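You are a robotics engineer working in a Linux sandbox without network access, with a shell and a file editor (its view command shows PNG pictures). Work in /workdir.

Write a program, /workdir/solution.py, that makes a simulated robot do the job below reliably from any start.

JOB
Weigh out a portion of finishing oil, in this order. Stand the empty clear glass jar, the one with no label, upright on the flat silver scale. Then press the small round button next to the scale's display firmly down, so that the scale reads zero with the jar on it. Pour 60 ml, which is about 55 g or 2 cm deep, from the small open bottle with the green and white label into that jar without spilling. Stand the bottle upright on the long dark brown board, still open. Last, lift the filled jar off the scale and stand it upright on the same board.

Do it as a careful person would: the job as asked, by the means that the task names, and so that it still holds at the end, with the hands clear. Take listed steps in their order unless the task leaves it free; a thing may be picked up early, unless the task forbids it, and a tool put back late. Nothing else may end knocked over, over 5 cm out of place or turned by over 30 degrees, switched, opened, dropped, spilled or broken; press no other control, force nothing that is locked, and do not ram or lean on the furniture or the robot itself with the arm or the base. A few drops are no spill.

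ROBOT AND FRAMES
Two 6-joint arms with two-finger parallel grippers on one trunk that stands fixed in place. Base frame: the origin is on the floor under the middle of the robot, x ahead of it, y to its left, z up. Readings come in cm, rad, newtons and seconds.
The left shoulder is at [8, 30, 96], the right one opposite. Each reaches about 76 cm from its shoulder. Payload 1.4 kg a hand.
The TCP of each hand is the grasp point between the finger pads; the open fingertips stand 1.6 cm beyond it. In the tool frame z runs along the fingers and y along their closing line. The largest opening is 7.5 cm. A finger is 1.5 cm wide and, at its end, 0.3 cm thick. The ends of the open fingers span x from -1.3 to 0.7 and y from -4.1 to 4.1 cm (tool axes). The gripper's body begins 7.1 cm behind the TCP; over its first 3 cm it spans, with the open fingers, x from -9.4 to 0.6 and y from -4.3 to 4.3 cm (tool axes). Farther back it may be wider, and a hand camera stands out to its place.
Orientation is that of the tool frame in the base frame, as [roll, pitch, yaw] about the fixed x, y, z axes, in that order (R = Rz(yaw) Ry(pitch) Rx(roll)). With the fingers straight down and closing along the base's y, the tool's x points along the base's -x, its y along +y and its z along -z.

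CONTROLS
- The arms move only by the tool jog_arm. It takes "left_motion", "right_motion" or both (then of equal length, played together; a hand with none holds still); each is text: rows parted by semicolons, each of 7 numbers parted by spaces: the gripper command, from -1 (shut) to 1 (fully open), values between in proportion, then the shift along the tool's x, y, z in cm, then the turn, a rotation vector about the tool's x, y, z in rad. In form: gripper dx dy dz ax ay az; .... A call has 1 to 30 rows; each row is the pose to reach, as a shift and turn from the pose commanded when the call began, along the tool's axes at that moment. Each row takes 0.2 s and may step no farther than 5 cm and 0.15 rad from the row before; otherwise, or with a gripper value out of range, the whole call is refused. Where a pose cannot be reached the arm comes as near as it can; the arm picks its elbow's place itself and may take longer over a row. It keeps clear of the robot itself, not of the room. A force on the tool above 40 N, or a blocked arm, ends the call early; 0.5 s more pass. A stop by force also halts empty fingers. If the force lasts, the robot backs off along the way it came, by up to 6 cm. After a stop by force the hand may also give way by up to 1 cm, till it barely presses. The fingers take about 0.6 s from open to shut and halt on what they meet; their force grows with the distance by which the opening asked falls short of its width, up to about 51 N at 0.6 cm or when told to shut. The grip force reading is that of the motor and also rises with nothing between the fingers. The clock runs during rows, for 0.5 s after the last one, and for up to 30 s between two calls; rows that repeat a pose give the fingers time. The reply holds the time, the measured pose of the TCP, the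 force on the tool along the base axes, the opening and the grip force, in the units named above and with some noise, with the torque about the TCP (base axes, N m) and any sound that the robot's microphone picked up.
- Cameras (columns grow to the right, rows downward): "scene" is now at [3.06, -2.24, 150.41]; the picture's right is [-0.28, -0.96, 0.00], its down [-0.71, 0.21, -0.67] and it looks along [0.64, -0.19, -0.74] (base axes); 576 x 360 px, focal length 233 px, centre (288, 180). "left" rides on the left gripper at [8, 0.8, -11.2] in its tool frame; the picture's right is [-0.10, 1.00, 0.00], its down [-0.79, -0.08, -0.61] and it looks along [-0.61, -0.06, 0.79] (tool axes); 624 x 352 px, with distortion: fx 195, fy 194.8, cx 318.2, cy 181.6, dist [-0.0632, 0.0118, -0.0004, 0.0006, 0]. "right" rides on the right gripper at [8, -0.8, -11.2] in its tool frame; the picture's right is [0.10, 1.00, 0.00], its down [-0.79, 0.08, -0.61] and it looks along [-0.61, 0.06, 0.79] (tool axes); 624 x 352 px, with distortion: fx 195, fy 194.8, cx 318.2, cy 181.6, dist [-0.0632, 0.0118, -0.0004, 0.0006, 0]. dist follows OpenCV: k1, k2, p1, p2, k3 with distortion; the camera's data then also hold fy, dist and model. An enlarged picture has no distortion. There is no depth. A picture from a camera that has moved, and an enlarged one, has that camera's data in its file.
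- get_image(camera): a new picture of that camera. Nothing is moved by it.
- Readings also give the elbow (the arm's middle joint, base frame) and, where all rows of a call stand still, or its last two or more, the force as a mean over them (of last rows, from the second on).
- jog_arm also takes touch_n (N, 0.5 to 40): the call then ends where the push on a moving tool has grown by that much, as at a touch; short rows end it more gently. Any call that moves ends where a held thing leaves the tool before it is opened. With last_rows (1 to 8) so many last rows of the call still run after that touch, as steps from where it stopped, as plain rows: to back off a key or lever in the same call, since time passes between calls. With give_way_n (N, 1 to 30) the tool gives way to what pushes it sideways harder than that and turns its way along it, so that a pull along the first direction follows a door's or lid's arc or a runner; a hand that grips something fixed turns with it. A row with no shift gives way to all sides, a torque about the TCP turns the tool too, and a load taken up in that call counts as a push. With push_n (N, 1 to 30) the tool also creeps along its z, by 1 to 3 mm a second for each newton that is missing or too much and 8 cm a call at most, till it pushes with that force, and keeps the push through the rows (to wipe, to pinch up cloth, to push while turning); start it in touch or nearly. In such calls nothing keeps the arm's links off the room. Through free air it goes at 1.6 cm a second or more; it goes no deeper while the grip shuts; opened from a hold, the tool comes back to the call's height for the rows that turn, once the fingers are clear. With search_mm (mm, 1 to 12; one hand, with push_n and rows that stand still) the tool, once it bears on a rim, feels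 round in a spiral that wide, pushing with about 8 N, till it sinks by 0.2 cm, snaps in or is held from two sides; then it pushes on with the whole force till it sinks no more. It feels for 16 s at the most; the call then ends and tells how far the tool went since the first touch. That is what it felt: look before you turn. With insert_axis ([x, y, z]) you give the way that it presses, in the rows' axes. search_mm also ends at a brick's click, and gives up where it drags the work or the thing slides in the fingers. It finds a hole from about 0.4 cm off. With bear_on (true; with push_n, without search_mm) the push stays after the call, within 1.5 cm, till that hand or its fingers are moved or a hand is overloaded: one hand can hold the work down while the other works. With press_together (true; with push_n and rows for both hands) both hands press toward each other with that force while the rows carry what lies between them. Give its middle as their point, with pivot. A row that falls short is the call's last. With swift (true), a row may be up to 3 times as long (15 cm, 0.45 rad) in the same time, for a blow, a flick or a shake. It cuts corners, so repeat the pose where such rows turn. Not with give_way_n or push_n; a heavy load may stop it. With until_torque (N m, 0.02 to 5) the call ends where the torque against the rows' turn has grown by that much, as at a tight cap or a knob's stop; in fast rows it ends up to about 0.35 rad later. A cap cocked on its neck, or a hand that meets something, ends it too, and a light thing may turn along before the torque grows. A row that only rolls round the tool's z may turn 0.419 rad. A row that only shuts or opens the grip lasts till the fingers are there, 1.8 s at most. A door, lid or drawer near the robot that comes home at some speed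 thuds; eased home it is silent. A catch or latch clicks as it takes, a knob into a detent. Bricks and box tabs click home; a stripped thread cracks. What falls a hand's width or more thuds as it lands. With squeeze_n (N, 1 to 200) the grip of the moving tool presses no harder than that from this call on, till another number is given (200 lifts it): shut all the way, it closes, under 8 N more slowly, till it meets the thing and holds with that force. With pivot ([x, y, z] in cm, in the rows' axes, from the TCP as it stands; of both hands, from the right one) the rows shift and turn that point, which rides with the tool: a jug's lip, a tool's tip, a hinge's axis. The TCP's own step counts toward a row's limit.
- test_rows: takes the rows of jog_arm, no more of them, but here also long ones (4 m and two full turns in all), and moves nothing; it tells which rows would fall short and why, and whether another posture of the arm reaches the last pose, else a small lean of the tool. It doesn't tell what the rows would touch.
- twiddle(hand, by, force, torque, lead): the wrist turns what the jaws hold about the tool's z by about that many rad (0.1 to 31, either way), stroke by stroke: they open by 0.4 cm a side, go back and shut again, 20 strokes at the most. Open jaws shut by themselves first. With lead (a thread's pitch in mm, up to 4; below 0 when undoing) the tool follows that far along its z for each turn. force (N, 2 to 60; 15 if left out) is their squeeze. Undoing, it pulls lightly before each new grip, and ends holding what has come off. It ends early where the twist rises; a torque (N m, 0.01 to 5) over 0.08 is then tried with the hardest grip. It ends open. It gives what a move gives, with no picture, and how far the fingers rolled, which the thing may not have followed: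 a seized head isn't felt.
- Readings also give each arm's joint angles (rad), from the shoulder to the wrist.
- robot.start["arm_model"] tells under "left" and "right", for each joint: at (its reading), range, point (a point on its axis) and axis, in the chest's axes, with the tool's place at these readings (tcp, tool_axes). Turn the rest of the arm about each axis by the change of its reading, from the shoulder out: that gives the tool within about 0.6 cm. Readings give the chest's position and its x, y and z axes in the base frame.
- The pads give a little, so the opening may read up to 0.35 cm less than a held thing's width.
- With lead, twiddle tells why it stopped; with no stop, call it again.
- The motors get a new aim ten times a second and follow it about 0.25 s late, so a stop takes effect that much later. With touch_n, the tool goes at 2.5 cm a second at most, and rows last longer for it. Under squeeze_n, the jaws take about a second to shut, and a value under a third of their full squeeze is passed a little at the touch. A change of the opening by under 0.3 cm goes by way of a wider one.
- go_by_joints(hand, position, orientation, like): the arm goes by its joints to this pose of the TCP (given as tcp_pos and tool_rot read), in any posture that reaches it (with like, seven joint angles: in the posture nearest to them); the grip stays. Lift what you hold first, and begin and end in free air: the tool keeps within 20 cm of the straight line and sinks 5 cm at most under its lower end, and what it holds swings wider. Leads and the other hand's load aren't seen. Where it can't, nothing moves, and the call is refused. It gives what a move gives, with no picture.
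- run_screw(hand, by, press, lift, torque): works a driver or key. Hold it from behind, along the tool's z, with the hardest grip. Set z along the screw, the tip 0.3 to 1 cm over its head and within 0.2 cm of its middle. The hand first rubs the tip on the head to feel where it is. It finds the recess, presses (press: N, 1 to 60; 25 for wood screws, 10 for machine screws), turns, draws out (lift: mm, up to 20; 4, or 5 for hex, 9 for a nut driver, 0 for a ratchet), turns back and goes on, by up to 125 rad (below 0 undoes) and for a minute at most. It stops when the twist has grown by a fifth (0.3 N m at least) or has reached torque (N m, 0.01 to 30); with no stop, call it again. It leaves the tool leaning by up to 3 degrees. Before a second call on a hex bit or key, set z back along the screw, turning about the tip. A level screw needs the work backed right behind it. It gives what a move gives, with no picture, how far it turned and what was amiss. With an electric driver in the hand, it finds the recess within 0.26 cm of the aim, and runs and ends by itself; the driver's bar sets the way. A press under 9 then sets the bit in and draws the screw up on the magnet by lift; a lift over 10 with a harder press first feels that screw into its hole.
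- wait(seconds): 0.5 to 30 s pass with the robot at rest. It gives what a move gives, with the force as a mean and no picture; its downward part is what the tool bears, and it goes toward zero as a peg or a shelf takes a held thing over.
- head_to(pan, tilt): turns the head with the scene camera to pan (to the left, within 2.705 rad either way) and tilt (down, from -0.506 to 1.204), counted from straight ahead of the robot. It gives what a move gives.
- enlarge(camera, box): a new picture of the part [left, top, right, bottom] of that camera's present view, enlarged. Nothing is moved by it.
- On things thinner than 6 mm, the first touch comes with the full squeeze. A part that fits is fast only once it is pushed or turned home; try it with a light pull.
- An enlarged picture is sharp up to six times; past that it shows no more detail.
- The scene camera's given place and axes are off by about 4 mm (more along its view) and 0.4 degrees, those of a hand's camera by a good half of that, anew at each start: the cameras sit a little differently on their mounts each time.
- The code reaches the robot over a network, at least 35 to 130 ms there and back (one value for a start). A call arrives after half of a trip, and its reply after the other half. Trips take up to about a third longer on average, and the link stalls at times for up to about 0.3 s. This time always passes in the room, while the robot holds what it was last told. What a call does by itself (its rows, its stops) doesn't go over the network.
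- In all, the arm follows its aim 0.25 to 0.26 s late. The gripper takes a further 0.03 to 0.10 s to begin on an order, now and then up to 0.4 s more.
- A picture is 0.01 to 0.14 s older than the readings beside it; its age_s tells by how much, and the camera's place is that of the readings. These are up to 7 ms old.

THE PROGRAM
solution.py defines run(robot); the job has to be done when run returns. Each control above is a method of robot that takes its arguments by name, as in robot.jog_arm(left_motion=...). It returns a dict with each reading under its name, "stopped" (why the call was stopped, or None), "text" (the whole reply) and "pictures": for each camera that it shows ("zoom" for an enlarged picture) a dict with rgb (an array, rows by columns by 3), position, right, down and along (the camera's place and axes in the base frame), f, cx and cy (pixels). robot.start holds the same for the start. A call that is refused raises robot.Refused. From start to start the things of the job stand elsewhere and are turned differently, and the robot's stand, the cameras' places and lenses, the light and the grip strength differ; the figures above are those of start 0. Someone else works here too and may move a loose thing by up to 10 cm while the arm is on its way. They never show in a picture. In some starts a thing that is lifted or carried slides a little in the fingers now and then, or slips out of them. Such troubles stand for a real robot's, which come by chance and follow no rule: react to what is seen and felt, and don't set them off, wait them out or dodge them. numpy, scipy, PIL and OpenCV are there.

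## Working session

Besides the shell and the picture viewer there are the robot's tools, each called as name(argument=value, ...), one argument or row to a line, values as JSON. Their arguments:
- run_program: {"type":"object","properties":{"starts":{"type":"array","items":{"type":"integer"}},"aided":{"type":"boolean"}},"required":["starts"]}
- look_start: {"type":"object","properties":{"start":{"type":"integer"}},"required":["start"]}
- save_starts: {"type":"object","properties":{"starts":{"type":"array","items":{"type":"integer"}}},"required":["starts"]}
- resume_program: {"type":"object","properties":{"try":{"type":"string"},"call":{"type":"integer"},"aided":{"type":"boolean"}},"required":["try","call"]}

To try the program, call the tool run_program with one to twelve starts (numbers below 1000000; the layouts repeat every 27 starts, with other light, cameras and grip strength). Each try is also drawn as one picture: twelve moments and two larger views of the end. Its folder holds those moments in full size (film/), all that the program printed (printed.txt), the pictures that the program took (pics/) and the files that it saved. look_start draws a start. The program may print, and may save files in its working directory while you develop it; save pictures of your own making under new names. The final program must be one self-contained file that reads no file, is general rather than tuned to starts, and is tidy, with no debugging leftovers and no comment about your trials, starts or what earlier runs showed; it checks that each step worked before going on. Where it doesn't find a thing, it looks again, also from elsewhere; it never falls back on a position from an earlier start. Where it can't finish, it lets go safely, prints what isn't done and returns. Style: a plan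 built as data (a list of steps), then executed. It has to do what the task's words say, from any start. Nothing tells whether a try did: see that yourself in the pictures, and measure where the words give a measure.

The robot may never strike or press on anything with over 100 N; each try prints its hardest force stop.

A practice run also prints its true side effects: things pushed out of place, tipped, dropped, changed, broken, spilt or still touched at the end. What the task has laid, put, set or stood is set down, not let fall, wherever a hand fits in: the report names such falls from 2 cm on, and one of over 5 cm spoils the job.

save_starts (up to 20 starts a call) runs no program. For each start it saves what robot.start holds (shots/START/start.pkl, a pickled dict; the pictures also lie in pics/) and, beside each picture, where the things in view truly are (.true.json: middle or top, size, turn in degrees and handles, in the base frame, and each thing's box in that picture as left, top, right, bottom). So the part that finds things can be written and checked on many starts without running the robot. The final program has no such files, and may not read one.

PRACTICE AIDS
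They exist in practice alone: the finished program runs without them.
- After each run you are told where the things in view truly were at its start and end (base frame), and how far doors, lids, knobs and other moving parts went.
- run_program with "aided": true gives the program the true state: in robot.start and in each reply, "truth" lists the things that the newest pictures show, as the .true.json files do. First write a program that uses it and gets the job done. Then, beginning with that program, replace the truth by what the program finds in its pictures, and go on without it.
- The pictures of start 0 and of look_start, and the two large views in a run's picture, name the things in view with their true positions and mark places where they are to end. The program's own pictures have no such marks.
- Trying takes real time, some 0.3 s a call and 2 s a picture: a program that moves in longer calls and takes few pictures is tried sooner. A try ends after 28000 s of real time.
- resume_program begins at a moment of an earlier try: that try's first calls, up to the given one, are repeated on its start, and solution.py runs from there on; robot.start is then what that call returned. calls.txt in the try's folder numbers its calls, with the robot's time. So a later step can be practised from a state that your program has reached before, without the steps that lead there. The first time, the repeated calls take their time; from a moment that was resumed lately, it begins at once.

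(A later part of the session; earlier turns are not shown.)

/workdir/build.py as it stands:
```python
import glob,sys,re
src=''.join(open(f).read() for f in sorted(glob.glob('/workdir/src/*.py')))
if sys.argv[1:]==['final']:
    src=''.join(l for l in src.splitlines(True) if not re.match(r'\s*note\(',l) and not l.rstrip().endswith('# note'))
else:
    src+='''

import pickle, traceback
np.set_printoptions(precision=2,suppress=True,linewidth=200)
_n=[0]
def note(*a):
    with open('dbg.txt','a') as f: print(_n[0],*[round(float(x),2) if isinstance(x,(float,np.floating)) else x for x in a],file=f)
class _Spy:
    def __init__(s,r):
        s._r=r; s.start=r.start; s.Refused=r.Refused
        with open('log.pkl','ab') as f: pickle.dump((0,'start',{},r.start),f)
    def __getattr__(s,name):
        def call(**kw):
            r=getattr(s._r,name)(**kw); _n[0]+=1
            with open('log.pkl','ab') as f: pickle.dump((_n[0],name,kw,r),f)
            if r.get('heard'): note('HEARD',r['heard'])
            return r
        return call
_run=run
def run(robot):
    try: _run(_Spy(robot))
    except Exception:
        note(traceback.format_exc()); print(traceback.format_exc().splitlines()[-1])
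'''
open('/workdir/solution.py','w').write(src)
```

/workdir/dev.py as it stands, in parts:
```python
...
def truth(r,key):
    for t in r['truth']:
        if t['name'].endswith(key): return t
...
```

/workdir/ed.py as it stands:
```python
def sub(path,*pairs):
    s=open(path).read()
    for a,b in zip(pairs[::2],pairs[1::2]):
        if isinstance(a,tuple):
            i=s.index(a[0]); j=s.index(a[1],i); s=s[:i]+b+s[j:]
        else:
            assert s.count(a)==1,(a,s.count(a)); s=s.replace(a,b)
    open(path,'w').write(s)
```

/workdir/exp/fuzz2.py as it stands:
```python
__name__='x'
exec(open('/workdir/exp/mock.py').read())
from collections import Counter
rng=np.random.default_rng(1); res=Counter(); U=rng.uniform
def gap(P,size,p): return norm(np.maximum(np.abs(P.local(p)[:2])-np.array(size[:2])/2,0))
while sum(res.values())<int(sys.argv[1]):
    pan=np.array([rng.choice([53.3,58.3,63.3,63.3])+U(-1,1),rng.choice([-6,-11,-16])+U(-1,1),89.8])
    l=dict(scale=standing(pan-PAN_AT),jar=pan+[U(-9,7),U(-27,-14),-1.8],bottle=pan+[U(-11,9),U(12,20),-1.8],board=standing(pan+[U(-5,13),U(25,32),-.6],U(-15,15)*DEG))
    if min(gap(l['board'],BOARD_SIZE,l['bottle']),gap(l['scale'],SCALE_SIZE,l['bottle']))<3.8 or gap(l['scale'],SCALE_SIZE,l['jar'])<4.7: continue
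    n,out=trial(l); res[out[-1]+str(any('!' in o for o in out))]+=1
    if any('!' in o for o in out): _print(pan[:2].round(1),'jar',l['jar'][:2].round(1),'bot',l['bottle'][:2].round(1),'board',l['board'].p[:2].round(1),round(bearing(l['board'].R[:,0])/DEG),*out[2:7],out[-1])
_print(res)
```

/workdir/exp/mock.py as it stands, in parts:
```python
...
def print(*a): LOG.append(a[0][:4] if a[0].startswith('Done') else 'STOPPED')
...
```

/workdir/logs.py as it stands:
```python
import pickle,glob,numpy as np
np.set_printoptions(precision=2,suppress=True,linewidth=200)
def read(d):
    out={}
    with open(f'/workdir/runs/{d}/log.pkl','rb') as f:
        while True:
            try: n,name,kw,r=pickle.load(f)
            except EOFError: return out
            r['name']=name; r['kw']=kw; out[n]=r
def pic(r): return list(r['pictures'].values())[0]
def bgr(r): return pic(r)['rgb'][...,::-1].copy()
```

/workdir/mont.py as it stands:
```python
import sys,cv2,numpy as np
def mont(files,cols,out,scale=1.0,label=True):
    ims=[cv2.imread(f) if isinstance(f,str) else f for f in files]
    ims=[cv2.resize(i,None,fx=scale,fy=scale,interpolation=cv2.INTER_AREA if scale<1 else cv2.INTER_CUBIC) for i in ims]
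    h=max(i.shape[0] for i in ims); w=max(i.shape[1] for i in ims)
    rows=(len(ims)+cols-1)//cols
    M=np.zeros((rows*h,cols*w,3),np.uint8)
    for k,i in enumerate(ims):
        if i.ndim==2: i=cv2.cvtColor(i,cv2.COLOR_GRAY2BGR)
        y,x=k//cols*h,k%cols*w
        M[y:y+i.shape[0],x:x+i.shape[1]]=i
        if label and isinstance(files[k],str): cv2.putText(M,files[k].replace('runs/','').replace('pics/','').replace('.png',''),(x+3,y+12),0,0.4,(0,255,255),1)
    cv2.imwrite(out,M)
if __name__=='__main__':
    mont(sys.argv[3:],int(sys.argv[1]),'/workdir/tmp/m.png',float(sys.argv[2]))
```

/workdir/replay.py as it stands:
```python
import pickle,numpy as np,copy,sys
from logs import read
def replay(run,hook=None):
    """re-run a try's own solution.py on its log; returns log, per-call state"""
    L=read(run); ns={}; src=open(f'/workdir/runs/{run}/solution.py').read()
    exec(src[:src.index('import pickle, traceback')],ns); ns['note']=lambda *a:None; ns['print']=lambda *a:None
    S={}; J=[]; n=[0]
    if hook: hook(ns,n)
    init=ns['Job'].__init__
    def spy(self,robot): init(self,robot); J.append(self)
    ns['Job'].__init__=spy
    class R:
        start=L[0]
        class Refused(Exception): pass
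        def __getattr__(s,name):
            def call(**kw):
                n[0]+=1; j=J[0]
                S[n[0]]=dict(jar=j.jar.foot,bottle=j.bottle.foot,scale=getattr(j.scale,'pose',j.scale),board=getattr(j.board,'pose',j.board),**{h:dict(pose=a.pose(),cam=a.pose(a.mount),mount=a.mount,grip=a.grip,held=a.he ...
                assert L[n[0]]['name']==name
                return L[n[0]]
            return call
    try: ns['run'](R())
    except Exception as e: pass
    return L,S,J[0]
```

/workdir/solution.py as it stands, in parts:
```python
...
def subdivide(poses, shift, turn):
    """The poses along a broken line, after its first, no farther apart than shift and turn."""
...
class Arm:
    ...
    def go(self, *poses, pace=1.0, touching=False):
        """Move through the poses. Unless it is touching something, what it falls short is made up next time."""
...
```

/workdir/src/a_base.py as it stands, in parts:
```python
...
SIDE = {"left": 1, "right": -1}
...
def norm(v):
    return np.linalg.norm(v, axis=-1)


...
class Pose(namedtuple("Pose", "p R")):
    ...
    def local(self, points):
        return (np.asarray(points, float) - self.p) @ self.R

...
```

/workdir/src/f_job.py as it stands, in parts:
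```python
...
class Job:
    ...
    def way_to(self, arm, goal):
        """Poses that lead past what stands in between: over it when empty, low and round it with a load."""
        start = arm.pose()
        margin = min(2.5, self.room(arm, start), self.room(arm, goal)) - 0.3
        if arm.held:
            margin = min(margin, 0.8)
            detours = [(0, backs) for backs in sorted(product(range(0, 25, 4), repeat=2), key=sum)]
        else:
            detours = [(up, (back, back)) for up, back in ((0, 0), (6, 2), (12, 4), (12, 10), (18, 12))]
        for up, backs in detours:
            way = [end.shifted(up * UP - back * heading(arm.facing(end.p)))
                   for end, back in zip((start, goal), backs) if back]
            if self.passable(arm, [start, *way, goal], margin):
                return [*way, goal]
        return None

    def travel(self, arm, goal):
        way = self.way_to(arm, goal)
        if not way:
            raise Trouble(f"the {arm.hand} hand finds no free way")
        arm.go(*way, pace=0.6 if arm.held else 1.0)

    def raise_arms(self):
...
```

```bash
cd /workdir && cat > exp/slides.py <<'E'
exec(open('/workdir/dev.py').read())
for run in sys.argv[1:]:
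    try: L=read(run)
    except Exception: continue
    if 'truth' not in L[0]: continue
    out=[]
    for h in SIDE:
        first=last=None
        for n,r in L.items():
            if h+'_tcp_pos' not in r or 'truth' not in r: continue
            w=r[h+'_gripper_width']; k='jar' if 6.6<w<7.3 else 'bottle' if 5<w<5.8 else None
            if not k or r[h+'_grip_force']<30:
                if last is not None and norm(last-first)>0.7: out.append(f"[{n} {kk} total {norm(last-first):.1f}]")
                first=last=None; continue
            t=truth(r,k)
            if not t: continue
            P=Pose(np.array(r[h+'_tcp_pos']),Rotation.from_euler('xyz',r[h+'_tool_rot']).as_matrix()); v=P.local(t['centre']); kk=k
            if last is not None and norm(v-last)>0.5: out.append(f"{n} {k} {(v-last).round(1)} tilt {t.get('tilt')};")
            last=v
            if first is None: first=v
    print(run,*out)
E
python3 exp/slides.py $(ls runs | grep -E '^0(09|1[0-7])') | cut -c1-260
```

```text
009_start0
010_start0 200 bottle [-0.  -0.7  0.3] tilt 1;
011_start1 83 bottle [ 0.2 -0.9  0.3] tilt 55; 90 bottle [-0.1  0.9 -0.4] tilt 0; 41 jar [-0.2 -0.8  0.1] tilt 1; [49 jar total 0.8]
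011_start2
011_start3 91 bottle [-0.1 -1.   0.2] tilt 55; 98 bottle [ 0.2  0.9 -0.4] tilt 1;
011_start4 100 bottle [-0.3  0.8 -0.2] tilt 56; 107 bottle [ 0.3 -1.   0.1] tilt 1; 138 jar [-0.1  0.3 -0.5] tilt 0; 141 jar [0.5 0.2 0.1] tilt 1; [145 jar total 0.9]
011_start5 92 bottle [0.8 0.2 0.2] tilt 1; 42 jar [-0.1 -0.5 -0. ] tilt 1;
011_start6 108 bottle [-0.3 -1.2 -0.1] tilt 54; 115 bottle [ 0.9  1.6 -0. ] tilt 0; 148 jar [-0.5 -0.4  0.2] tilt 1; 68 jar [ 0.5 -0.3  0.3] tilt 1; [73 jar total 0.9]
011_start7 83 bottle [-0.5 -0.8 -0. ] tilt 56; 90 bottle [0.6 0.4 0. ] tilt 1;
011_start8 82 bottle [-0.3 -0.7  0.1] tilt 55; 89 bottle [ 0.5  0.7 -0.1] tilt 1; 142 jar [-0.2 -0.6 -0. ] tilt 1;
012_start10
012_start12
012_start14
012_start9
013_start10 102 bottle [-0.3 -0.6  0.2] tilt 65; 160 bottle [ 0.9  0.6 -0.3] tilt 2;
013_start12 92 bottle [0.1 0.5 0. ] tilt 65; 142 bottle [-0.2 -0.6 -0.1] tilt 1; 145 bottle [-0.   0.4 -0.4] tilt 1; 182 jar [-0.7  0.2 -0.1] tilt 1; [191 jar total 0.8] 49 jar [-0.  -0.8 -0.1] tilt 1;
013_start14 147 bottle [ 0.1 -0.7  0.4] tilt 0;
013_start9 182 bottle [ 0.6 -0.1  0.1] tilt 2;
014_start11 116 bottle [ 0.3 -0.5  0.4] tilt 65; 172 bottle [-0.4  0.4 -0.6] tilt 1; 72 jar [ 0.6 -0.1  0.6] tilt 1; [78 jar total 0.9]
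014_start13
014_start15 102 bottle [-0.5 -0.2 -0.2] tilt 65; 154 bottle [0.8 0.2 0.4] tilt 1;
014_start16 99 bottle [-0.5 -0.9 -0.2] tilt 65; 153 bottle [ 1.1  1.1 -0.1] tilt 1; 193 jar [-0.2 -0.7  0. ] tilt 1;
014_start28 99 bottle [ 0.2 -0.8  0.4] tilt 65; 161 bottle [ 0.3  0.9 -0.4] tilt 0; 55 jar [-0.1 -0.6  0.1] tilt 1; [64 jar total 0.8]
014_start32 118 bottle [-0.6 -0.1 -0.2] tilt 65; 174 bottle [1.2 0.2 0.3] tilt 1;
014_start33 98 bottle [-0.7 -1.5  0.1] tilt 65; 158 bottle [ 1.4  1.9 -0.1] tilt 1; 193 jar [-0.4 -0.3  0.2] tilt 1;
014_start9 155 bottle [ 0.7 -0.   0.1] tilt 1;
016_start66 186 bottle [0.1 0.6 0.1] tilt 65; 224 bottle [-0.2 -0.6  0. ] tilt 0; 287 bottle [-0.   0.6  0.1] tilt 65; 326 bottle [-0.1 -0.7 -0. ] tilt 1; 413 jar [-0.4  0.4 -0.3] tilt 1; [423 jar total 0.8] 108 jar [-0.  -0.8 -0.1] tilt 1;
016_start68 236 bottle [-0.1  0.5 -0.3] tilt 65; 269 bottle [ 0.2 -0.8  0.3] tilt 0; 373 bottle [ 0.2 -0.8  0.4] tilt 1; 444 jar [1.  0.2 0.6] tilt 0; [453 jar total 1.5]
016_start86 173 bottle [-0.5 -0.3 -0.2] tilt 65; 211 bottle [1.  0.2 0.3] tilt 1; 268 bottle [-0.6 -0.2 -0.3] tilt 65; 307 bottle [1.1 0.3 0.4] tilt 0; 104 jar [-0.1 -0.5  0. ] tilt 1;
017_start68 281 bottle [ 0.2 -0.7  0.4] tilt 0; 400 bottle [ 0.3 -0.7  0.4] tilt 4;
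017_start87 225 bottle [-0.6 -1.6  0.1] tilt 65; 273 bottle [ 1.4  1.9 -0.1] tilt 0; 275 bottle [-0.1  0.5 -0.1] tilt 0; 333 bottle [-0.7 -1.6  0. ] tilt 65; 394 bottle [ 1.6  1.9 -0.2] tilt 0; 467 jar [-0.6 -0.5  0.1] tilt 1; [477 jar total 0.8] 111 jar [-0.1
017_start93 262 bottle [-0.1  0.5  0.1] tilt 65; 312 bottle [-0.2 -0.6 -0.1] tilt 1; 371 bottle [0.1 0.6 0.2] tilt 65; 452 bottle [-0.  -0.7 -0. ] tilt 0; 455 bottle [ 0.1  0.4 -0.3] tilt 0; 525 jar [-0.7  0.4 -0.2] tilt 1; [535 jar total 0.8] 101 jar [-0.  -0
017_start95 240 bottle [-0.2  0.6 -0.3] tilt 65; 290 bottle [ 0.1 -0.9  0.5] tilt 1; 431 bottle [ 0.1 -0.9  0.4] tilt 1;
```

```bash
cd /workdir && python3 - <<'E'
from ed import sub
sub('src/f_job.py',
'''    def travel(self, arm, goal):
''','''    def travel(self, arm, goal):
        """Go to the goal; with a load slowly and by short stretches, so that a slip is soon noticed."""
''',
'''        arm.go(*way, pace=0.6 if arm.held else 1.0)
''','''        if arm.held:
            for pose in subdivide([arm.pose(), *way], 5.0, 0.3):
                arm.go(pose, pace=0.3)
        else:
            arm.go(*way)
''')
E
python3 build.py && python3 exp/fuzz2.py 40 | tail -3; python3 build.py final && python3 -m pyflakes solution.py; awk 'length>120{print FILENAME": "FNR": "length}' solution.py; grep -n "note" solution.py; wc -l solution.py; python3 - <<'E'
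import re,ast
s=open('/workdir/solution.py').read()
names=set()
for n in ast.walk(ast.parse(s)):
    if isinstance(n,(ast.FunctionDef,ast.ClassDef)): names.add(n.name)
    if isinstance(n,ast.Name) and isinstance(n.ctx,ast.Store): names.add(n.id)
    if isinstance(n,ast.Attribute) and isinstance(n.ctx,ast.Store): names.add(n.attr)
    if isinstance(n,ast.arg): names.add(n.arg)
print([n for n in names if len(re.findall(r'\b'+n+r'\b',s))<2])
print(re.findall(r'\n{4,}',s), [l for l in s.splitlines() if l!=l.rstrip()])
E
python3 build.py
```

```text
Counter({'DoneFalse': 40})
solution.py: 1057: 121
1211 solution.py
python3.13: No module named pyflakes
Traceback (most recent call last):
  File "<stdin>", line 4, in <module>
IndentationError: expected an indented block after 'except' statement on line 1206
```

run_program(
  starts=[63,65,67,69,70,93,114,122,139,143],
  aided=true,
)

```text
start 63: the program ran to its end; ended at 286 s after 238 calls; force stops 0; side effects: none; picture: runs/018_start63/film.png
truly, at the start (base frame, cm): clean spare jar middle [48.5, -36.5, 91.2], turned -157.0 degrees; bench scale pan top [53.3, -11.0, 89.8], turned -90.0 degrees; bench scale tare button middle [42.9, -16.5, 89.9], slid to -0.0 (shut 0.0, open 0.2); linseed oil bottle middle [43.6, 2.6, 95.9], turned 122.0 degrees; walnut board middle [49.6, 18.5, 88.6], turned -171.0 degrees; lid middle [45.0, 29.0, 88.8], turned -90.0 degrees; vice screw bar middle [31.5, -75.0, 92.6], turned to 0.0 degrees (shut 0.0, open 200.0); vice jaw middle [39.0, -75.0, 95.0], slid to 0.0 (shut 0.0, open 8.0); scoop drawer middle [56.6, 29.8, 72.3], slid to 0.0 (shut 0.0, open 33.0); wax drawer middle [56.6, -57.7, 72.3], slid to 0.0 (shut 0.0, open 33.0); pasteboard care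 card middle [65.5, -75.0, 88.0], turned -86.0 degrees
truly, at the end (base frame, cm): clean spare jar middle [44.0, 17.4, 92.4], turned -105.0 degrees; bench scale pan top [53.3, -11.0, 89.8], turned -90.0 degrees; bench scale tare button middle [42.9, -16.5, 89.9], slid to -0.0 (shut 0.0, open 0.2); linseed oil bottle middle [56.0, 19.2, 97.1], turned 150.0 degrees; walnut board middle [49.6, 18.5, 88.6], turned -171.0 degrees; vice jaw middle [39.0, -75.0, 95.0], slid to 0.0 (shut 0.0, open 8.0); vice screw bar middle [31.5, -75.0, 92.6], turned to 0.0 degrees (shut 0.0, open 200.0); lid middle [45.0, 29.0, 88.8], turned -90.0 degrees; wax drawer middle [56.6, -57.7, 72.3], slid to 0.0 (shut 0.0, open 33.0); pasteboard care card middle [65.5, -75.0, 88.0], turned -86.0 degrees
truly, parts that move: bench scale tare button slides from 0 (shut) to 2 (open) mm: -0 at the start, -0 to 2 on the way, -0 at the end; vice screw bar turns from 0 (shut) to 200 (open) degrees: 0 at the start, 0 to 0 on the way, 0 at the end; vice jaw slides from 0 (shut) to 80 (open) mm: 0 at the start, 0 to 0 on the way, 0 at the end; scoop drawer slides from 0 (shut) to 330 (open) mm: 0 at the start, 0 to 0 on the way, 0 at the end; wax drawer slides from 0 (shut) to 330 (open) mm: 0 at the start, 0 to 0 on the way, 0 at the end; spoon drawer slides from 0 (shut) to 330 (open) mm: 0 at the start, 0 to 0 on the way, 0 at the end; abrasives drawer slides from 0 (shut) to 330 (open) mm: 0 at the start, 0 to 0 on the way, 0 at the end
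Done, with 55 g of oil in the jar.

start 65: the program ran to its end; ended at 270 s after 220 calls; force stops 0; side effects: none; picture: runs/018_start65/film.png
truly, at the start (base frame, cm): clean spare jar middle [55.2, -28.2, 91.2], turned 105.0 degrees; bench scale pan top [58.3, -6.0, 89.8], turned -90.0 degrees; bench scale tare button middle [47.9, -11.5, 89.9], slid to -0.0 (shut 0.0, open 0.2); linseed oil bottle middle [60.2, 11.3, 95.9], turned 83.0 degrees; walnut board middle [64.5, 23.7, 88.6], turned 171.0 degrees; lid middle [50.0, 34.0, 88.8], turned -90.0 degrees; scoop drawer middle [61.6, 34.8, 72.3], slid to 0.0 (shut 0.0, open 33.0); bench scale middle [56.5, -6.0, 88.9], turned -90.0 degrees; abrasives drawer middle [61.6, -12.7, 72.3], slid to 0.0 (shut 0.0, open 33.0); wax drawer middle [61.6, -52.7, 72.3], slid to 0.0 (shut 0.0, open 33.0); bare ash butter board middle [76.5, -15.5, 88.6], turned 0.0 degrees; vice screw bar middle [36.5, -70.0, 92.6], turned to 0.0 degrees (shut 0.0, open 200.0); vice jaw middle [44.0, -70.0, 95.0], slid to 0.0 (shut 0.0, open 8.0); finished stirring paddle middle [83.0, -27.1, 88.6], turned 0.0 degrees
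truly, at the end (base frame, cm): clean spare jar middle [58.8, 23.9, 92.4], turned 152.0 degrees; bench scale pan top [58.3, -6.0, 89.8], turned -90.0 degrees; linseed oil bottle middle [70.7, 22.4, 97.1], turned 95.0 degrees; walnut board middle [64.5, 23.7, 88.6], turned 171.0 degrees; vice jaw middle [44.0, -70.0, 95.0], slid to 0.0 (shut 0.0, open 8.0); vice screw bar middle [36.5, -70.0, 92.6], turned to 0.0 degrees (shut 0.0, open 200.0); lid middle [50.0, 34.0, 88.8], turned -90.0 degrees; pasteboard care card middle [70.5, -70.0, 88.0], turned -86.0 degrees
truly, parts that move: bench scale tare button slides from 0 (shut) to 2 (open) mm: -0 at the start, -0 to 2 on the way, -0 at the end; scoop drawer slides from 0 (shut) to 330 (open) mm: 0 at the start, 0 to 0 on the way, 0 at the end; abrasives drawer slides from 0 (shut) to 330 (open) mm: 0 at the start, 0 to 0 on the way, 0 at the end; wax drawer slides from 0 (shut) to 330 (open) mm: 0 at the start, 0 to 0 on the way, 0 at the end; vice screw bar turns from 0 (shut) to 200 (open) degrees: 0 at the start, 0 to 0 on the way, 0 at the end; vice jaw slides from 0 (shut) to 80 (open) mm: 0 at the start, 0 to 0 on the way, 0 at the end; spoon drawer slides from 0 (shut) to 330 (open) mm: 0 at the start, 0 to 0 on the way, 0 at the end; dial turns from 0 (shut) to 355 (open) degrees: 0 at the start, 0 to 0 on the way, 0 at the end
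Done, with 54 g of oil in the jar.

start 67: the program ran to its end; ended at 414 s after 322 calls; force stops 0; side effects: none; picture: runs/018_start67/film.png
truly, at the start (base frame, cm): clean spare jar middle [67.3, -27.0, 91.2], turned 25.0 degrees; bench scale pan top [63.3, -6.0, 89.8], turned -90.0 degrees; bench scale tare button middle [52.9, -11.5, 89.9], slid to -0.0 (shut 0.0, open 0.2); linseed oil bottle middle [53.0, 9.0, 95.9], turned 65.0 degrees; walnut board middle [68.8, 19.6, 88.6], turned -180.0 degrees; scoop drawer middle [66.6, 34.8, 72.3], slid to 0.0 (shut 0.0, open 33.0); bench scale middle [61.5, -6.0, 88.9], turned -90.0 degrees; abrasives drawer middle [66.6, -12.7, 72.3], slid to 0.0 (shut 0.0, open 33.0); wax drawer middle [66.6, -52.7, 72.3], slid to 0.0 (shut 0.0, open 33.0); bare ash butter board middle [81.5, -15.5, 88.6], turned 0.0 degrees
truly, at the end (base frame, cm): clean spare jar middle [62.6, 19.3, 92.4], turned 63.0 degrees; bench scale pan top [63.3, -6.0, 89.8], turned -90.0 degrees; bench scale tare button middle [52.9, -11.5, 89.9], slid to -0.0 (shut 0.0, open 0.2); linseed oil bottle middle [74.5, 19.3, 97.1], turned 80.0 degrees; walnut board middle [68.8, 19.6, 88.6], turned -180.0 degrees; vice screw bar middle [41.5, -70.0, 92.6], turned to 0.0 degrees (shut 0.0, open 200.0); vice jaw middle [49.0, -70.0, 95.0], slid to 0.0 (shut 0.0, open 8.0); lid middle [55.0, 34.0, 88.8], turned -90.0 degrees
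truly, parts that move: bench scale tare button slides from 0 (shut) to 2 (open) mm: -0 at the start, -0 to 2 on the way, -0 at the end; scoop drawer slides from 0 (shut) to 330 (open) mm: 0 at the start, 0 to 0 on the way, 0 at the end; abrasives drawer slides from 0 (shut) to 330 (open) mm: 0 at the start, 0 to 0 on the way, 0 at the end; wax drawer slides from 0 (shut) to 330 (open) mm: 0 at the start, 0 to 0 on the way, 0 at the end; vice screw bar turns from 0 (shut) to 200 (open) degrees: 0 at the start, 0 to 0 on the way, 0 at the end; vice jaw slides from 0 (shut) to 80 (open) mm: 0 at the start, 0 to 0 on the way, 0 at the end
Done, with 57 g of oil in the jar.

start 69: the program ran to its end; ended at 261 s after 213 calls; force stops 0; side effects: none; picture: runs/018_start69/film.png
truly, at the start (base frame, cm): clean spare jar middle [48.4, -28.3, 91.2], turned 33.0 degrees; bench scale pan top [53.3, -6.0, 89.8], turned -90.0 degrees; bench scale tare button middle [42.9, -11.5, 89.9], slid to -0.0 (shut 0.0, open 0.2); linseed oil bottle middle [45.0, 7.2, 95.9], turned 96.0 degrees; walnut board middle [59.8, 19.8, 88.6], turned -2.0 degrees; scoop drawer middle [56.6, 34.8, 72.3], slid to 0.0 (shut 0.0, open 33.0); bench scale middle [51.5, -6.0, 88.9], turned -90.0 degrees; abrasives drawer middle [56.6, -12.7, 72.3], slid to 0.0 (shut 0.0, open 33.0); wax drawer middle [56.6, -52.7, 72.3], slid to 0.0 (shut 0.0, open 33.0); vice jaw middle [39.0, -70.0, 95.0], slid to 0.0 (shut 0.0, open 8.0); bare ash butter board middle [71.5, -15.5, 88.6], turned 0.0 degrees
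truly, at the end (base frame, cm): clean spare jar middle [53.8, 19.8, 92.4], turned 83.0 degrees; bench scale pan top [53.3, -6.0, 89.8], turned -90.0 degrees; bench scale tare button middle [42.9, -11.5, 89.9], slid to -0.0 (shut 0.0, open 0.2); linseed oil bottle middle [65.6, 19.3, 97.1], turned 116.0 degrees; walnut board middle [59.8, 19.8, 88.6], turned -3.0 degrees; vice jaw middle [39.0, -70.0, 95.0], slid to 0.0 (shut 0.0, open 8.0); vice screw bar middle [31.5, -70.0, 92.6], turned to 0.0 degrees (shut 0.0, open 200.0); lid middle [45.0, 34.0, 88.8], turned -90.0 degrees; pasteboard care card middle [65.5, -70.0, 88.0], turned -86.0 degrees; wax drawer middle [56.6, -52.7, 72.3], slid to 0.0 (shut 0.0, open 33.0)
truly, parts that move: bench scale tare button slides from 0 (shut) to 2 (open) mm: -0 at the start, -0 to 2 on the way, -0 at the end; scoop drawer slides from 0 (shut) to 330 (open) mm: 0 at the start, 0 to 0 on the way, 0 at the end; abrasives drawer slides from 0 (shut) to 330 (open) mm: 0 at the start, 0 to 0 on the way, 0 at the end; wax drawer slides from 0 (shut) to 330 (open) mm: 0 at the start, 0 to 0 on the way, 0 at the end; vice jaw slides from 0 (shut) to 80 (open) mm: 0 at the start, 0 to 0 on the way, 0 at the end; vice screw bar turns from 0 (shut) to 200 (open) degrees: 0 at the start, 0 to 0 on the way, 0 at the end; spoon drawer slides from 0 (shut) to 330 (open) mm: 0 at the start, 0 to 0 on the way, 0 at the end; dial turns from 0 (shut) to 355 (open) degrees: 0 at the start, 0 to 0 on the way, 0 at the end
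Done, with 56 g of oil in the jar.

start 70: the program ran to its end; ended at 276 s after 232 calls; force stops 0; side effects: none; picture: runs/018_start70/film.png
truly, at the start (base frame, cm): clean spare jar middle [56.0, -23.3, 91.2], turned 50.0 degrees; bench scale pan top [63.3, -6.0, 89.8], turned -90.0 degrees; bench scale tare button middle [52.9, -11.5, 89.9], slid to -0.0 (shut 0.0, open 0.2); linseed oil bottle middle [59.9, 6.8, 95.9], turned 91.0 degrees; walnut board middle [67.8, 20.1, 88.6], turned 176.0 degrees; scoop drawer middle [66.6, 34.8, 72.3], slid to 0.0 (shut 0.0, open 33.0); bench scale middle [61.5, -6.0, 88.9], turned -90.0 degrees; abrasives drawer middle [66.6, -12.7, 72.3], slid to 0.0 (shut 0.0, open 33.0); wax drawer middle [66.6, -52.7, 72.3], slid to 0.0 (shut 0.0, open 33.0); vice jaw middle [49.0, -70.0, 95.0], slid to 0.0 (shut 0.0, open 8.0); bare ash butter board middle [81.5, -15.5, 88.6], turned 0.0 degrees
truly, at the end (base frame, cm): clean spare jar middle [61.6, 20.0, 92.4], turned 87.0 degrees; bench scale pan top [63.3, -6.0, 89.8], turned -90.0 degrees; linseed oil bottle middle [73.7, 19.4, 97.1], turned 105.0 degrees; walnut board middle [67.8, 20.1, 88.6], turned 176.0 degrees; vice screw bar middle [41.5, -70.0, 92.6], turned to 0.0 degrees (shut 0.0, open 200.0); vice jaw middle [49.0, -70.0, 95.0], slid to 0.0 (shut 0.0, open 8.0); lid middle [55.0, 34.0, 88.8], turned -90.0 degrees
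truly, parts that move: bench scale tare button slides from 0 (shut) to 2 (open) mm: -0 at the start, -0 to 2 on the way, -0 at the end; scoop drawer slides from 0 (shut) to 330 (open) mm: 0 at the start, 0 to 0 on the way, 0 at the end; abrasives drawer slides from 0 (shut) to 330 (open) mm: 0 at the start, 0 to 0 on the way, 0 at the end; wax drawer slides from 0 (shut) to 330 (open) mm: 0 at the start, 0 to 0 on the way, 0 at the end; vice jaw slides from 0 (shut) to 80 (open) mm: 0 at the start, 0 to 0 on the way, 0 at the end; vice screw bar turns from 0 (shut) to 200 (open) degrees: 0 at the start, 0 to 0 on the way, 0 at the end
Done, with 55 g of oil in the jar.

start 93: the program ran to its end; ended at 311 s after 251 calls; force stops 0; side effects: none; picture: runs/018_start93/film.png
truly, at the start (base frame, cm): clean spare jar middle [64.2, -31.0, 91.2], turned 7.0 degrees; bench scale pan top [63.3, -11.0, 89.8], turned -90.0 degrees; bench scale tare button middle [52.9, -16.5, 89.9], slid to -0.0 (shut 0.0, open 0.2); linseed oil bottle middle [65.9, 3.2, 95.9], turned -39.0 degrees; walnut board middle [73.0, 18.3, 88.6], turned 178.0 degrees; lid middle [55.0, 29.0, 88.8], turned -90.0 degrees; bench scale middle [61.5, -11.0, 88.9], turned -90.0 degrees; scoop drawer middle [66.6, 29.8, 72.3], slid to 0.0 (shut 0.0, open 33.0); abrasives drawer middle [66.6, -17.7, 72.3], slid to 0.0 (shut 0.0, open 33.0); wax drawer middle [66.6, -57.7, 72.3], slid to 0.0 (shut 0.0, open 33.0); bare ash butter board middle [81.5, -20.5, 88.6], turned 0.0 degrees
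truly, at the end (base frame, cm): clean spare jar middle [63.2, 18.2, 92.4], turned 53.0 degrees; bench scale pan top [63.3, -11.0, 89.8], turned -90.0 degrees; linseed oil bottle middle [74.9, 17.9, 97.1], turned -24.0 degrees; walnut board middle [73.0, 18.3, 88.6], turned 178.0 degrees; vice screw bar middle [41.5, -75.0, 92.6], turned to 0.0 degrees (shut 0.0, open 200.0); vice jaw middle [49.0, -75.0, 95.0], slid to 0.0 (shut 0.0, open 8.0); lid middle [55.0, 29.0, 88.8], turned -90.0 degrees
truly, parts that move: bench scale tare button slides from 0 (shut) to 2 (open) mm: -0 at the start, -0 to 2 on the way, -0 at the end; scoop drawer slides from 0 (shut) to 330 (open) mm: 0 at the start, 0 to 0 on the way, 0 at the end; abrasives drawer slides from 0 (shut) to 330 (open) mm: 0 at the start, 0 to 0 on the way, 0 at the end; wax drawer slides from 0 (shut) to 330 (open) mm: 0 at the start, 0 to 0 on the way, 0 at the end; vice screw bar turns from 0 (shut) to 200 (open) degrees: 0 at the start, 0 to 0 on the way, 0 at the end; vice jaw slides from 0 (shut) to 80 (open) mm: 0 at the start, 0 to 0 on the way, 0 at the end; spoon drawer slides from 0 (shut) to 330 (open) mm: 0 at the start, 0 to 0 on the way, 0 at the end
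Done, with 55 g of oil in the jar.

start 114: the program ran to its end; ended at 267 s after 218 calls; force stops 0; side effects: none; picture: runs/018_start114/film.png
truly, at the start (base frame, cm): clean spare jar middle [51.1, -31.1, 91.2], turned -59.0 degrees; bench scale pan top [58.3, -11.0, 89.8], turned -90.0 degrees; linseed oil bottle middle [50.1, 4.2, 95.9], turned 126.0 degrees; walnut board middle [56.8, 15.7, 88.6], turned 178.0 degrees; lid middle [50.0, 29.0, 88.8], turned -90.0 degrees; scoop drawer middle [61.6, 29.8, 72.3], slid to 0.0 (shut 0.0, open 33.0); bench scale middle [56.5, -11.0, 88.9], turned -90.0 degrees; abrasives drawer middle [61.6, -17.7, 72.3], slid to 0.0 (shut 0.0, open 33.0); wax drawer middle [61.6, -57.7, 72.3], slid to 0.0 (shut 0.0, open 33.0)
truly, at the end (base frame, cm): clean spare jar middle [51.4, 15.8, 92.4], turned -18.0 degrees; bench scale pan top [58.3, -11.0, 89.8], turned -90.0 degrees; bench scale tare button middle [47.9, -16.5, 89.9], slid to -0.0 (shut 0.0, open 0.2); linseed oil bottle middle [63.4, 15.1, 97.1], turned 142.0 degrees; walnut board middle [56.8, 15.7, 88.6], turned 178.0 degrees; vice jaw middle [44.0, -75.0, 95.0], slid to 0.0 (shut 0.0, open 8.0); vice screw bar middle [36.5, -75.0, 92.6], turned to 0.0 degrees (shut 0.0, open 200.0); lid middle [50.0, 29.0, 88.8], turned -90.0 degrees
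truly, parts that move: scoop drawer slides from 0 (shut) to 330 (open) mm: 0 at the start, 0 to 0 on the way, 0 at the end; abrasives drawer slides from 0 (shut) to 330 (open) mm: 0 at the start, 0 to 0 on the way, 0 at the end; wax drawer slides from 0 (shut) to 330 (open) mm: 0 at the start, 0 to 0 on the way, 0 at the end; vice jaw slides from 0 (shut) to 80 (open) mm: 0 at the start, 0 to 0 on the way, 0 at the end; vice screw bar turns from 0 (shut) to 200 (open) degrees: 0 at the start, 0 to 0 on the way, 0 at the end; bench scale tare button slides from 0 (shut) to 2 (open) mm: -0 at the start, -0 to 2 on the way, -0 at the end; spoon drawer slides from 0 (shut) to 330 (open) mm: 0 at the start, 0 to 0 on the way, 0 at the end
Done, with 55 g of oil in the jar.

start 122: the program ran to its end; ended at 289 s after 230 calls; force stops 0; side effects: none; picture: runs/018_start122/film.png
truly, at the start (base frame, cm): clean spare jar middle [58.7, -34.4, 91.2], turned -65.0 degrees; bench scale pan top [63.3, -16.0, 89.8], turned -90.0 degrees; bench scale tare button middle [52.9, -21.5, 89.9], slid to -0.0 (shut 0.0, open 0.2); linseed oil bottle middle [62.4, 2.2, 95.9], turned -51.0 degrees; walnut board middle [70.7, 14.6, 88.6], turned 2.0 degrees; lid middle [55.0, 24.0, 88.8], turned -90.0 degrees; vice screw bar middle [41.5, -80.0, 92.6], turned to 0.0 degrees (shut 0.0, open 200.0); vice jaw middle [49.0, -80.0, 95.0], slid to 0.0 (shut 0.0, open 8.0); scoop drawer middle [66.6, 24.8, 72.3], slid to 0.0 (shut 0.0, open 33.0); wax drawer middle [66.6, -62.7, 72.3], slid to 0.0 (shut 0.0, open 33.0)
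truly, at the end (base frame, cm): clean spare jar middle [62.5, 14.0, 92.4], turned -21.0 degrees; bench scale pan top [63.3, -16.0, 89.8], turned -90.0 degrees; linseed oil bottle middle [74.7, 14.7, 97.1], turned -37.0 degrees; walnut board middle [70.7, 14.6, 88.6], turned 2.0 degrees; vice screw bar middle [41.5, -80.0, 92.6], turned to 0.0 degrees (shut 0.0, open 200.0); vice jaw middle [49.0, -80.0, 95.0], slid to 0.0 (shut 0.0, open 8.0); lid middle [55.0, 24.0, 88.8], turned -90.0 degrees
truly, parts that move: bench scale tare button slides from 0 (shut) to 2 (open) mm: -0 at the start, -0 to 2 on the way, -0 at the end; vice screw bar turns from 0 (shut) to 200 (open) degrees: 0 at the start, 0 to 0 on the way, 0 at the end; vice jaw slides from 0 (shut) to 80 (open) mm: 0 at the start, 0 to 0 on the way, 0 at the end; scoop drawer slides from 0 (shut) to 330 (open) mm: 0 at the start, 0 to 0 on the way, 0 at the end; wax drawer slides from 0 (shut) to 330 (open) mm: 0 at the start, 0 to 0 on the way, 0 at the end; spoon drawer slides from 0 (shut) to 330 (open) mm: 0 at the start, 0 to 0 on the way, 0 at the end; abrasives drawer slides from 0 (shut) to 330 (open) mm: 0 at the start, 0 to 0 on the way, 0 at the end
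Done, with 55 g of oil in the jar.

start 139: the program ran to its end; ended at 275 s after 231 calls; force stops 0; side effects: none; picture: runs/018_start139/film.png
truly, at the start (base frame, cm): clean spare jar middle [46.3, -21.4, 91.2], turned -150.0 degrees; bench scale pan top [53.3, -6.0, 89.8], turned -90.0 degrees; bench scale tare button middle [42.9, -11.5, 89.9], slid to -0.0 (shut 0.0, open 0.2); linseed oil bottle middle [48.5, 12.4, 95.9], turned 124.0 degrees; walnut board middle [57.0, 23.0, 88.6], turned 0.0 degrees; scoop drawer middle [56.6, 34.8, 72.3], slid to 0.0 (shut 0.0, open 33.0); bench scale middle [51.5, -6.0, 88.9], turned -90.0 degrees; abrasives drawer middle [56.6, -12.7, 72.3], slid to 0.0 (shut 0.0, open 33.0); wax drawer middle [56.6, -52.7, 72.3], slid to 0.0 (shut 0.0, open 33.0); vice jaw middle [39.0, -70.0, 95.0], slid to 0.0 (shut 0.0, open 8.0); bare ash butter board middle [71.5, -15.5, 88.6], turned 0.0 degrees
truly, at the end (base frame, cm): clean spare jar middle [51.1, 22.7, 92.4], turned -108.0 degrees; bench scale pan top [53.3, -6.0, 89.8], turned -90.0 degrees; linseed oil bottle middle [63.2, 22.6, 97.1], turned 138.0 degrees; walnut board middle [57.0, 23.0, 88.6], turned 0.0 degrees; vice jaw middle [39.0, -70.0, 95.0], slid to 0.0 (shut 0.0, open 8.0); vice screw bar middle [31.5, -70.0, 92.6], turned to 0.0 degrees (shut 0.0, open 200.0); lid middle [45.0, 34.0, 88.8], turned -90.0 degrees; pasteboard care card middle [65.5, -70.0, 88.0], turned -86.0 degrees; wax drawer middle [56.6, -52.7, 72.3], slid to 0.0 (shut 0.0, open 33.0)
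truly, parts that move: bench scale tare button slides from 0 (shut) to 2 (open) mm: -0 at the start, -0 to 2 on the way, -0 at the end; scoop drawer slides from 0 (shut) to 330 (open) mm: 0 at the start, 0 to 0 on the way, 0 at the end; abrasives drawer slides from 0 (shut) to 330 (open) mm: 0 at the start, 0 to 0 on the way, 0 at the end; wax drawer slides from 0 (shut) to 330 (open) mm: 0 at the start, 0 to 0 on the way, 0 at the end; vice jaw slides from 0 (shut) to 80 (open) mm: 0 at the start, 0 to 0 on the way, 0 at the end; vice screw bar turns from 0 (shut) to 200 (open) degrees: 0 at the start, 0 to 0 on the way, 0 at the end; spoon drawer slides from 0 (shut) to 330 (open) mm: 0 at the start, 0 to 0 on the way, 0 at the end; dial turns from 0 (shut) to 355 (open) degrees: 0 at the start, 0 to 0 on the way, 0 at the end
Done, with 55 g of oil in the jar.

start 143: the program ran to its end; ended at 282 s after 235 calls; force stops 0; side effects: none; picture: runs/018_start143/film.png
truly, at the start (base frame, cm): clean spare jar middle [62.3, -26.2, 91.2], turned -105.0 degrees; bench scale pan top [58.3, -11.0, 89.8], turned -90.0 degrees; bench scale tare button middle [47.9, -16.5, 89.9], slid to -0.0 (shut 0.0, open 0.2); linseed oil bottle middle [63.0, 2.8, 95.9], turned -130.0 degrees; walnut board middle [67.9, 19.2, 88.6], turned -176.0 degrees; lid middle [50.0, 29.0, 88.8], turned -90.0 degrees; bench scale middle [56.5, -11.0, 88.9], turned -90.0 degrees; scoop drawer middle [61.6, 29.8, 72.3], slid to 0.0 (shut 0.0, open 33.0); abrasives drawer middle [61.6, -17.7, 72.3], slid to 0.0 (shut 0.0, open 33.0); bare ash butter board middle [76.5, -20.5, 88.6], turned 0.0 degrees; wax drawer middle [61.6, -57.7, 72.3], slid to 0.0 (shut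 0.0, open 33.0); finished stirring paddle middle [83.0, -32.1, 88.6], turned 0.0 degrees
truly, at the end (base frame, cm): clean spare jar middle [61.9, 18.4, 92.4], turned -63.0 degrees; bench scale pan top [58.3, -11.0, 89.8], turned -90.0 degrees; linseed oil bottle middle [74.4, 19.1, 97.1], turned -114.0 degrees; walnut board middle [67.9, 19.2, 88.6], turned -176.0 degrees; vice jaw middle [44.0, -75.0, 95.0], slid to 0.0 (shut 0.0, open 8.0); vice screw bar middle [36.5, -75.0, 92.6], turned to 0.0 degrees (shut 0.0, open 200.0); lid middle [50.0, 29.0, 88.8], turned -90.0 degrees
truly, parts that move: bench scale tare button slides from 0 (shut) to 2 (open) mm: -0 at the start, -0 to 2 on the way, -0 at the end; scoop drawer slides from 0 (shut) to 330 (open) mm: 0 at the start, 0 to 0 on the way, 0 at the end; abrasives drawer slides from 0 (shut) to 330 (open) mm: 0 at the start, 0 to 0 on the way, 0 at the end; wax drawer slides from 0 (shut) to 330 (open) mm: 0 at the start, 0 to 0 on the way, 0 at the end; vice jaw slides from 0 (shut) to 80 (open) mm: 0 at the start, 0 to 0 on the way, 0 at the end; vice screw bar turns from 0 (shut) to 200 (open) degrees: 0 at the start, 0 to 0 on the way, 0 at the end; spoon drawer slides from 0 (shut) to 330 (open) mm: 0 at the start, 0 to 0 on the way, 0 at the end
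Done, with 55 g of oil in the jar.
```

```bash
cd /workdir; python3 exp/report.py $(ls runs | grep ^018) 2>&1 | cut -c1-330
```

```text
018_start114 js85 bs84 | js88 bs83 jr81 jr71 js83 | js75 click jr88 | bs82 bl77 bl90 jr91 jr90 jr90 | bs91 | js62 bs91 jl87 jl67 js55 | js56 bs91
   g>=0.84 digit>=0.88 gap>=0.13 blank<=0.29 none=0 bare<=0.03 btn=['0.83'] jpush0.0 rel0.0/0.0 bpush0.2 rel0.3/-0.1 jpush0.1 rel0.0/-0.1 F12@100
018_start122 js96 bs89 | js95 bs91 jr91 jr64 js92 | js94 click jr93 | bs93 bl74 bl88 jr89 jr88 jr90 | bs96 | js84 bs97 jl83 jl61 js79 | js80 bs97
   g>=0.83 digit>=0.88 gap>=0.13 blank<=0.29 none=0 bare<=0.06 btn=['0.79'] jpush0.0 rel0.0/-0.1 bpush0.1 rel0.1/0.0 jpush0.2 rel0.1/0.0 F14@25
018_start139 js76 bs83 | js80 bs83 jr67 jr44 js75 | js58 click jr80 | bs81 bl23 bs81 bl20 bs72 jr84 jr84 jr83 | bs85 | js72 bs86 jl73 jl64 js64 | js62 bs85
   g>=0.83 digit>=0.88 gap>=0.12 blank<=0.26 none=0 bare<=0.06 btn=['0.83'] jpush0.0 rel0.0/-0.1 bpush0.0 rel0.2/0.0 jpush0.1 rel0.1/-0.1 F11@73
018_start143 js86 bs81 | js89 bs84 jr88 jr61 js90 | js83 click jr87 | bs86 bl80 bl93 jr84 jr82 jr85 | bs87 | js63 bs85 jl92 jl73 js58 | js59 bs86
   g>=0.85 digit>=0.89 gap>=0.13 blank<=0.46 none=0 bare<=0.06 btn=['0.85'] jpush0.1 rel0.0/-0.1 bpush0.0 rel0.6/-0.1 jpush0.0 rel0.1/-0.1 F18@115
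018_start63 js84 bs74 | js90 bs73 jr87 jr52 js79 | js73 click jr88 | bs72 bl58 bl89 jr89 jr84 jr89 | bs79 | js59 bs80 jl87 jl59 js41 | js43 bs80
   g>=0.82 digit>=0.88 gap>=0.13 blank<=0.54 none=0 bare<=0.01 btn=['0.84'] jpush0.0 rel0.0/-0.1 bpush0.0 rel0.3/-0.1 jpush0.2 rel0.0/-0.1 F15@167
018_start65 js88 bs84 | js94 bs87 jr86 jr56 js89 | js64 click jr85 | bs86 bl63 bl85 jr88 jr86 jr87 | bs95 | js85 bs95 jl85 jl59 js72 | js72 bs94
   g>=0.84 digit>=0.88 gap>=0.13 blank<=0.43 none=0 bare<=0.05 btn=['0.84'] jpush0.0 rel0.0/-0.1 bpush0.1 rel0.2/0.0 jpush0.1 rel0.1/-0.1 F12@29
018_start67 js84 bs73 | js91 bs72 jr85 jr64 
   !50 the right arm was stopped: stopped in row 9 (right hand): the held thing left the tool; the commanded pose is 
   | js93 bs72 jr87 jr56 js86 | js73 click jr86 | bs74 bl82 bl94 
   !126 the bottle has slipped out of the fingers
   | js86 bs69 | js75 click jr87 | bs69 bl82 bl94 jr84 jr80 jr85 | bs90 | js67 bs90 jl87 jl70 
   !271 the left arm was stopped: stopped in row 10 (left hand): the held thing left the tool; the commanded pose is n
   | js68 bs90 | js65 bs90 jl86 jl65 js63 | js61 bs90
   g>=0.83 digit>=0.88 gap>=0.12 blank<=0.37 none=0 bare<=0.03 btn=['0.85', '0.83'] jpush0.0 rel0.0/0.0 jpush0.2 rel0.0/0.0 bpush0.1 rel0.2/-0.1 bpush0.1 rel0.1/0.0 jpush0.0 rel0.0/0.0 jpush0.1 rel0.0/0.0 F17@229
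018_start69 js82 bs94 | js86 bs94 jr84 jr64 js84 | js70 click jr84 | bs92 bl50 bl91 jr86 jr82 jr86 | bs92 | js80 bs93 jl82 jl70 js70 | js72 bs92
   g>=0.83 digit>=0.89 gap>=0.13 blank<=0.45 none=0 bare<=0.06 btn=['0.8'] jpush0.1 rel0.0/-0.1 bpush0.0 rel0.1/0.0 jpush0.0 rel0.0/-0.1 F14@19
018_start70 js82 bs86 | js87 bs88 jr79 jr39 js87 | js59 click jr90 | bs87 bl21 bs86 bl87 jr85 jr83 jr85 | bs86 | js72 bs86 jl75 jl55 js59 | js59 bs86
   g>=0.81 digit>=0.87 gap>=0.13 blank<=0.47 none=0 bare<=0.03 btn=['0.84'] jpush0.1 rel0.1/-0.1 bpush0.1 rel0.1/0.0 jpush0.1 rel0.1/-0.1 F14@113
018_start93 js89 bs88 | js96 bs88 jr84 jr63 
   !48 the right arm was stopped: stopped in row 9 (right hand): the held thing left the tool; the commanded pose is 
   | js97 bs88 jr83 jr63 js90 | js90 click jr87 | bs91 bl75 bl90 jr89 jr90 jr89 | bs92 | js72 bs92 jl84 jl60 js64 | js69 bs92
   g>=0.8 digit>=0.88 gap>=0.14 blank<=0.3 none=0 bare<=0.04 btn=['0.81'] jpush0.0 rel0.0/0.0 jpush0.1 rel0.0/-0.1 bpush0.1 rel0.2/-0.1 jpush0.1 rel0.1/-0.1 F16@195
```

```bash
cd /workdir && python3 - <<'E'
exec(open('/workdir/dev.py').read())
for run,k,h,rg in (('018_start67','jar','right',range(47,56)),('018_start67','bottle','left',range(122,131)),('018_start67','jar','left',range(264,278))):
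    L=read(run)
    for n in rg:
        r=L[n]; t=truth(r,k)
        if r['name']=='jog_arm': print(n,r.get('clock'),r.get(h+'_tcp_pos'),r.get(h+'_gripper_width'),r.get(h+'_grip_force'),(r.get('stopped') or '')[:30],t and (t['centre'],t['tilt'],t['yaw']), len(r['kw'].get(h+'_motion','').split(';')))
    print()
E
grep -n "search bottle" runs/018_start139/dbg.txt | sed -n 4,7p; grep "search bottle" runs/018_start70/dbg.txt | sed -n 4,5p;  grep "search jar" runs/018_start63/dbg.txt | tail -2
```

```text
47 72.5 [66.9, -26.69, 97.2] 7.0 56.5  ([66.8, -26.9, 94.2], 1, 25.0) 9
48 74.0 [67.19, -26.71, 97.52] 7.0 56.1  ([67.2, -27.0, 94.5], 0, 25.0) 4
50 76.8 [66.74, -22.51, 99.1] 0.01 44.0 stopped in row 9 (right hand): ([65.8, -24.5, 91.2], 0, 25.0) 9
54 79.5 [66.74, -22.5, 99.12] 7.49 0.1  ([65.8, -24.5, 91.2], 0, 25.0) 6
55 82.9 [59.3, -23.42, 105.13] 7.49 0.0  ([65.8, -24.5, 91.2], 0, 25.0) 14

123 177.4 [53.72, 8.79, 96.1] 5.49 17.0  ([53.0, 8.9, 95.9], 1, 65.0) 6
124 179.2 [53.73, 8.79, 96.1] 5.43 56.0  ([53.0, 8.9, 95.9], 1, 65.0) 6
126 182.3 [53.96, 8.65, 101.55] 2.37 56.9  ([52.3, 9.4, 96.0], 2, 65.0) 9
129 184.8 [53.97, 8.66, 101.55] 7.48 0.1  ([52.5, 9.6, 95.9], 0, 65.0) 6
130 188.0 [45.95, 12.23, 105.32] 7.48 0.1  ([52.5, 9.6, 95.9], 0, 65.0) 13

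265 340.8 [62.56, -5.34, 95.96] 6.99 17.1  ([62.7, -5.4, 93.0], 0, 44.0) 6
266 342.6 [62.57, -5.34, 95.96] 6.98 55.8  ([62.7, -5.4, 93.0], 0, 45.0) 6
268 344.6 [62.34, -5.14, 97.41] 6.98 56.0  ([62.3, -5.3, 94.4], 2, 44.0) 6
269 346.2 [62.61, -5.38, 97.58] 6.98 55.8  ([62.7, -5.5, 94.4], 0, 44.0) 5
271 348.9 [62.96, -0.88, 99.45] 0.0 39.3 stopped in row 10 (left hand): ([63.2, -2.9, 93.0], 0, 43.0) 10
274 351.4 [63.01, -0.87, 99.74] 7.5 0.1  ([63.2, -2.9, 93.0], 0, 43.0) 6
275 354.8 [56.06, 2.8, 104.52] 7.5 0.1  ([63.2, -2.9, 93.0], 0, 43.0) 14
277 360.0 [37.2, 52.41, 109.88] 7.5 0.1  ([63.2, -2.9, 93.0], 0, 43.0) 22

91:83 search bottle [47.9  12.32 88.  ] 0.23
93:84 search bottle [47.8  12.48 88.  ] 0.81
95:86 search bottle [47.4  12.46 88.  ] 0.2
97:87 search bottle [47.8  12.48 88.  ] 0.72
89 search bottle [59.66  6.36 88.  ] 0.21
90 search bottle [59.08  6.74 88.  ] 0.86
234 search jar [44.3 17.2 89.2] 0.41
237 search jar [44.3 17.2 89.2] 0.43
```

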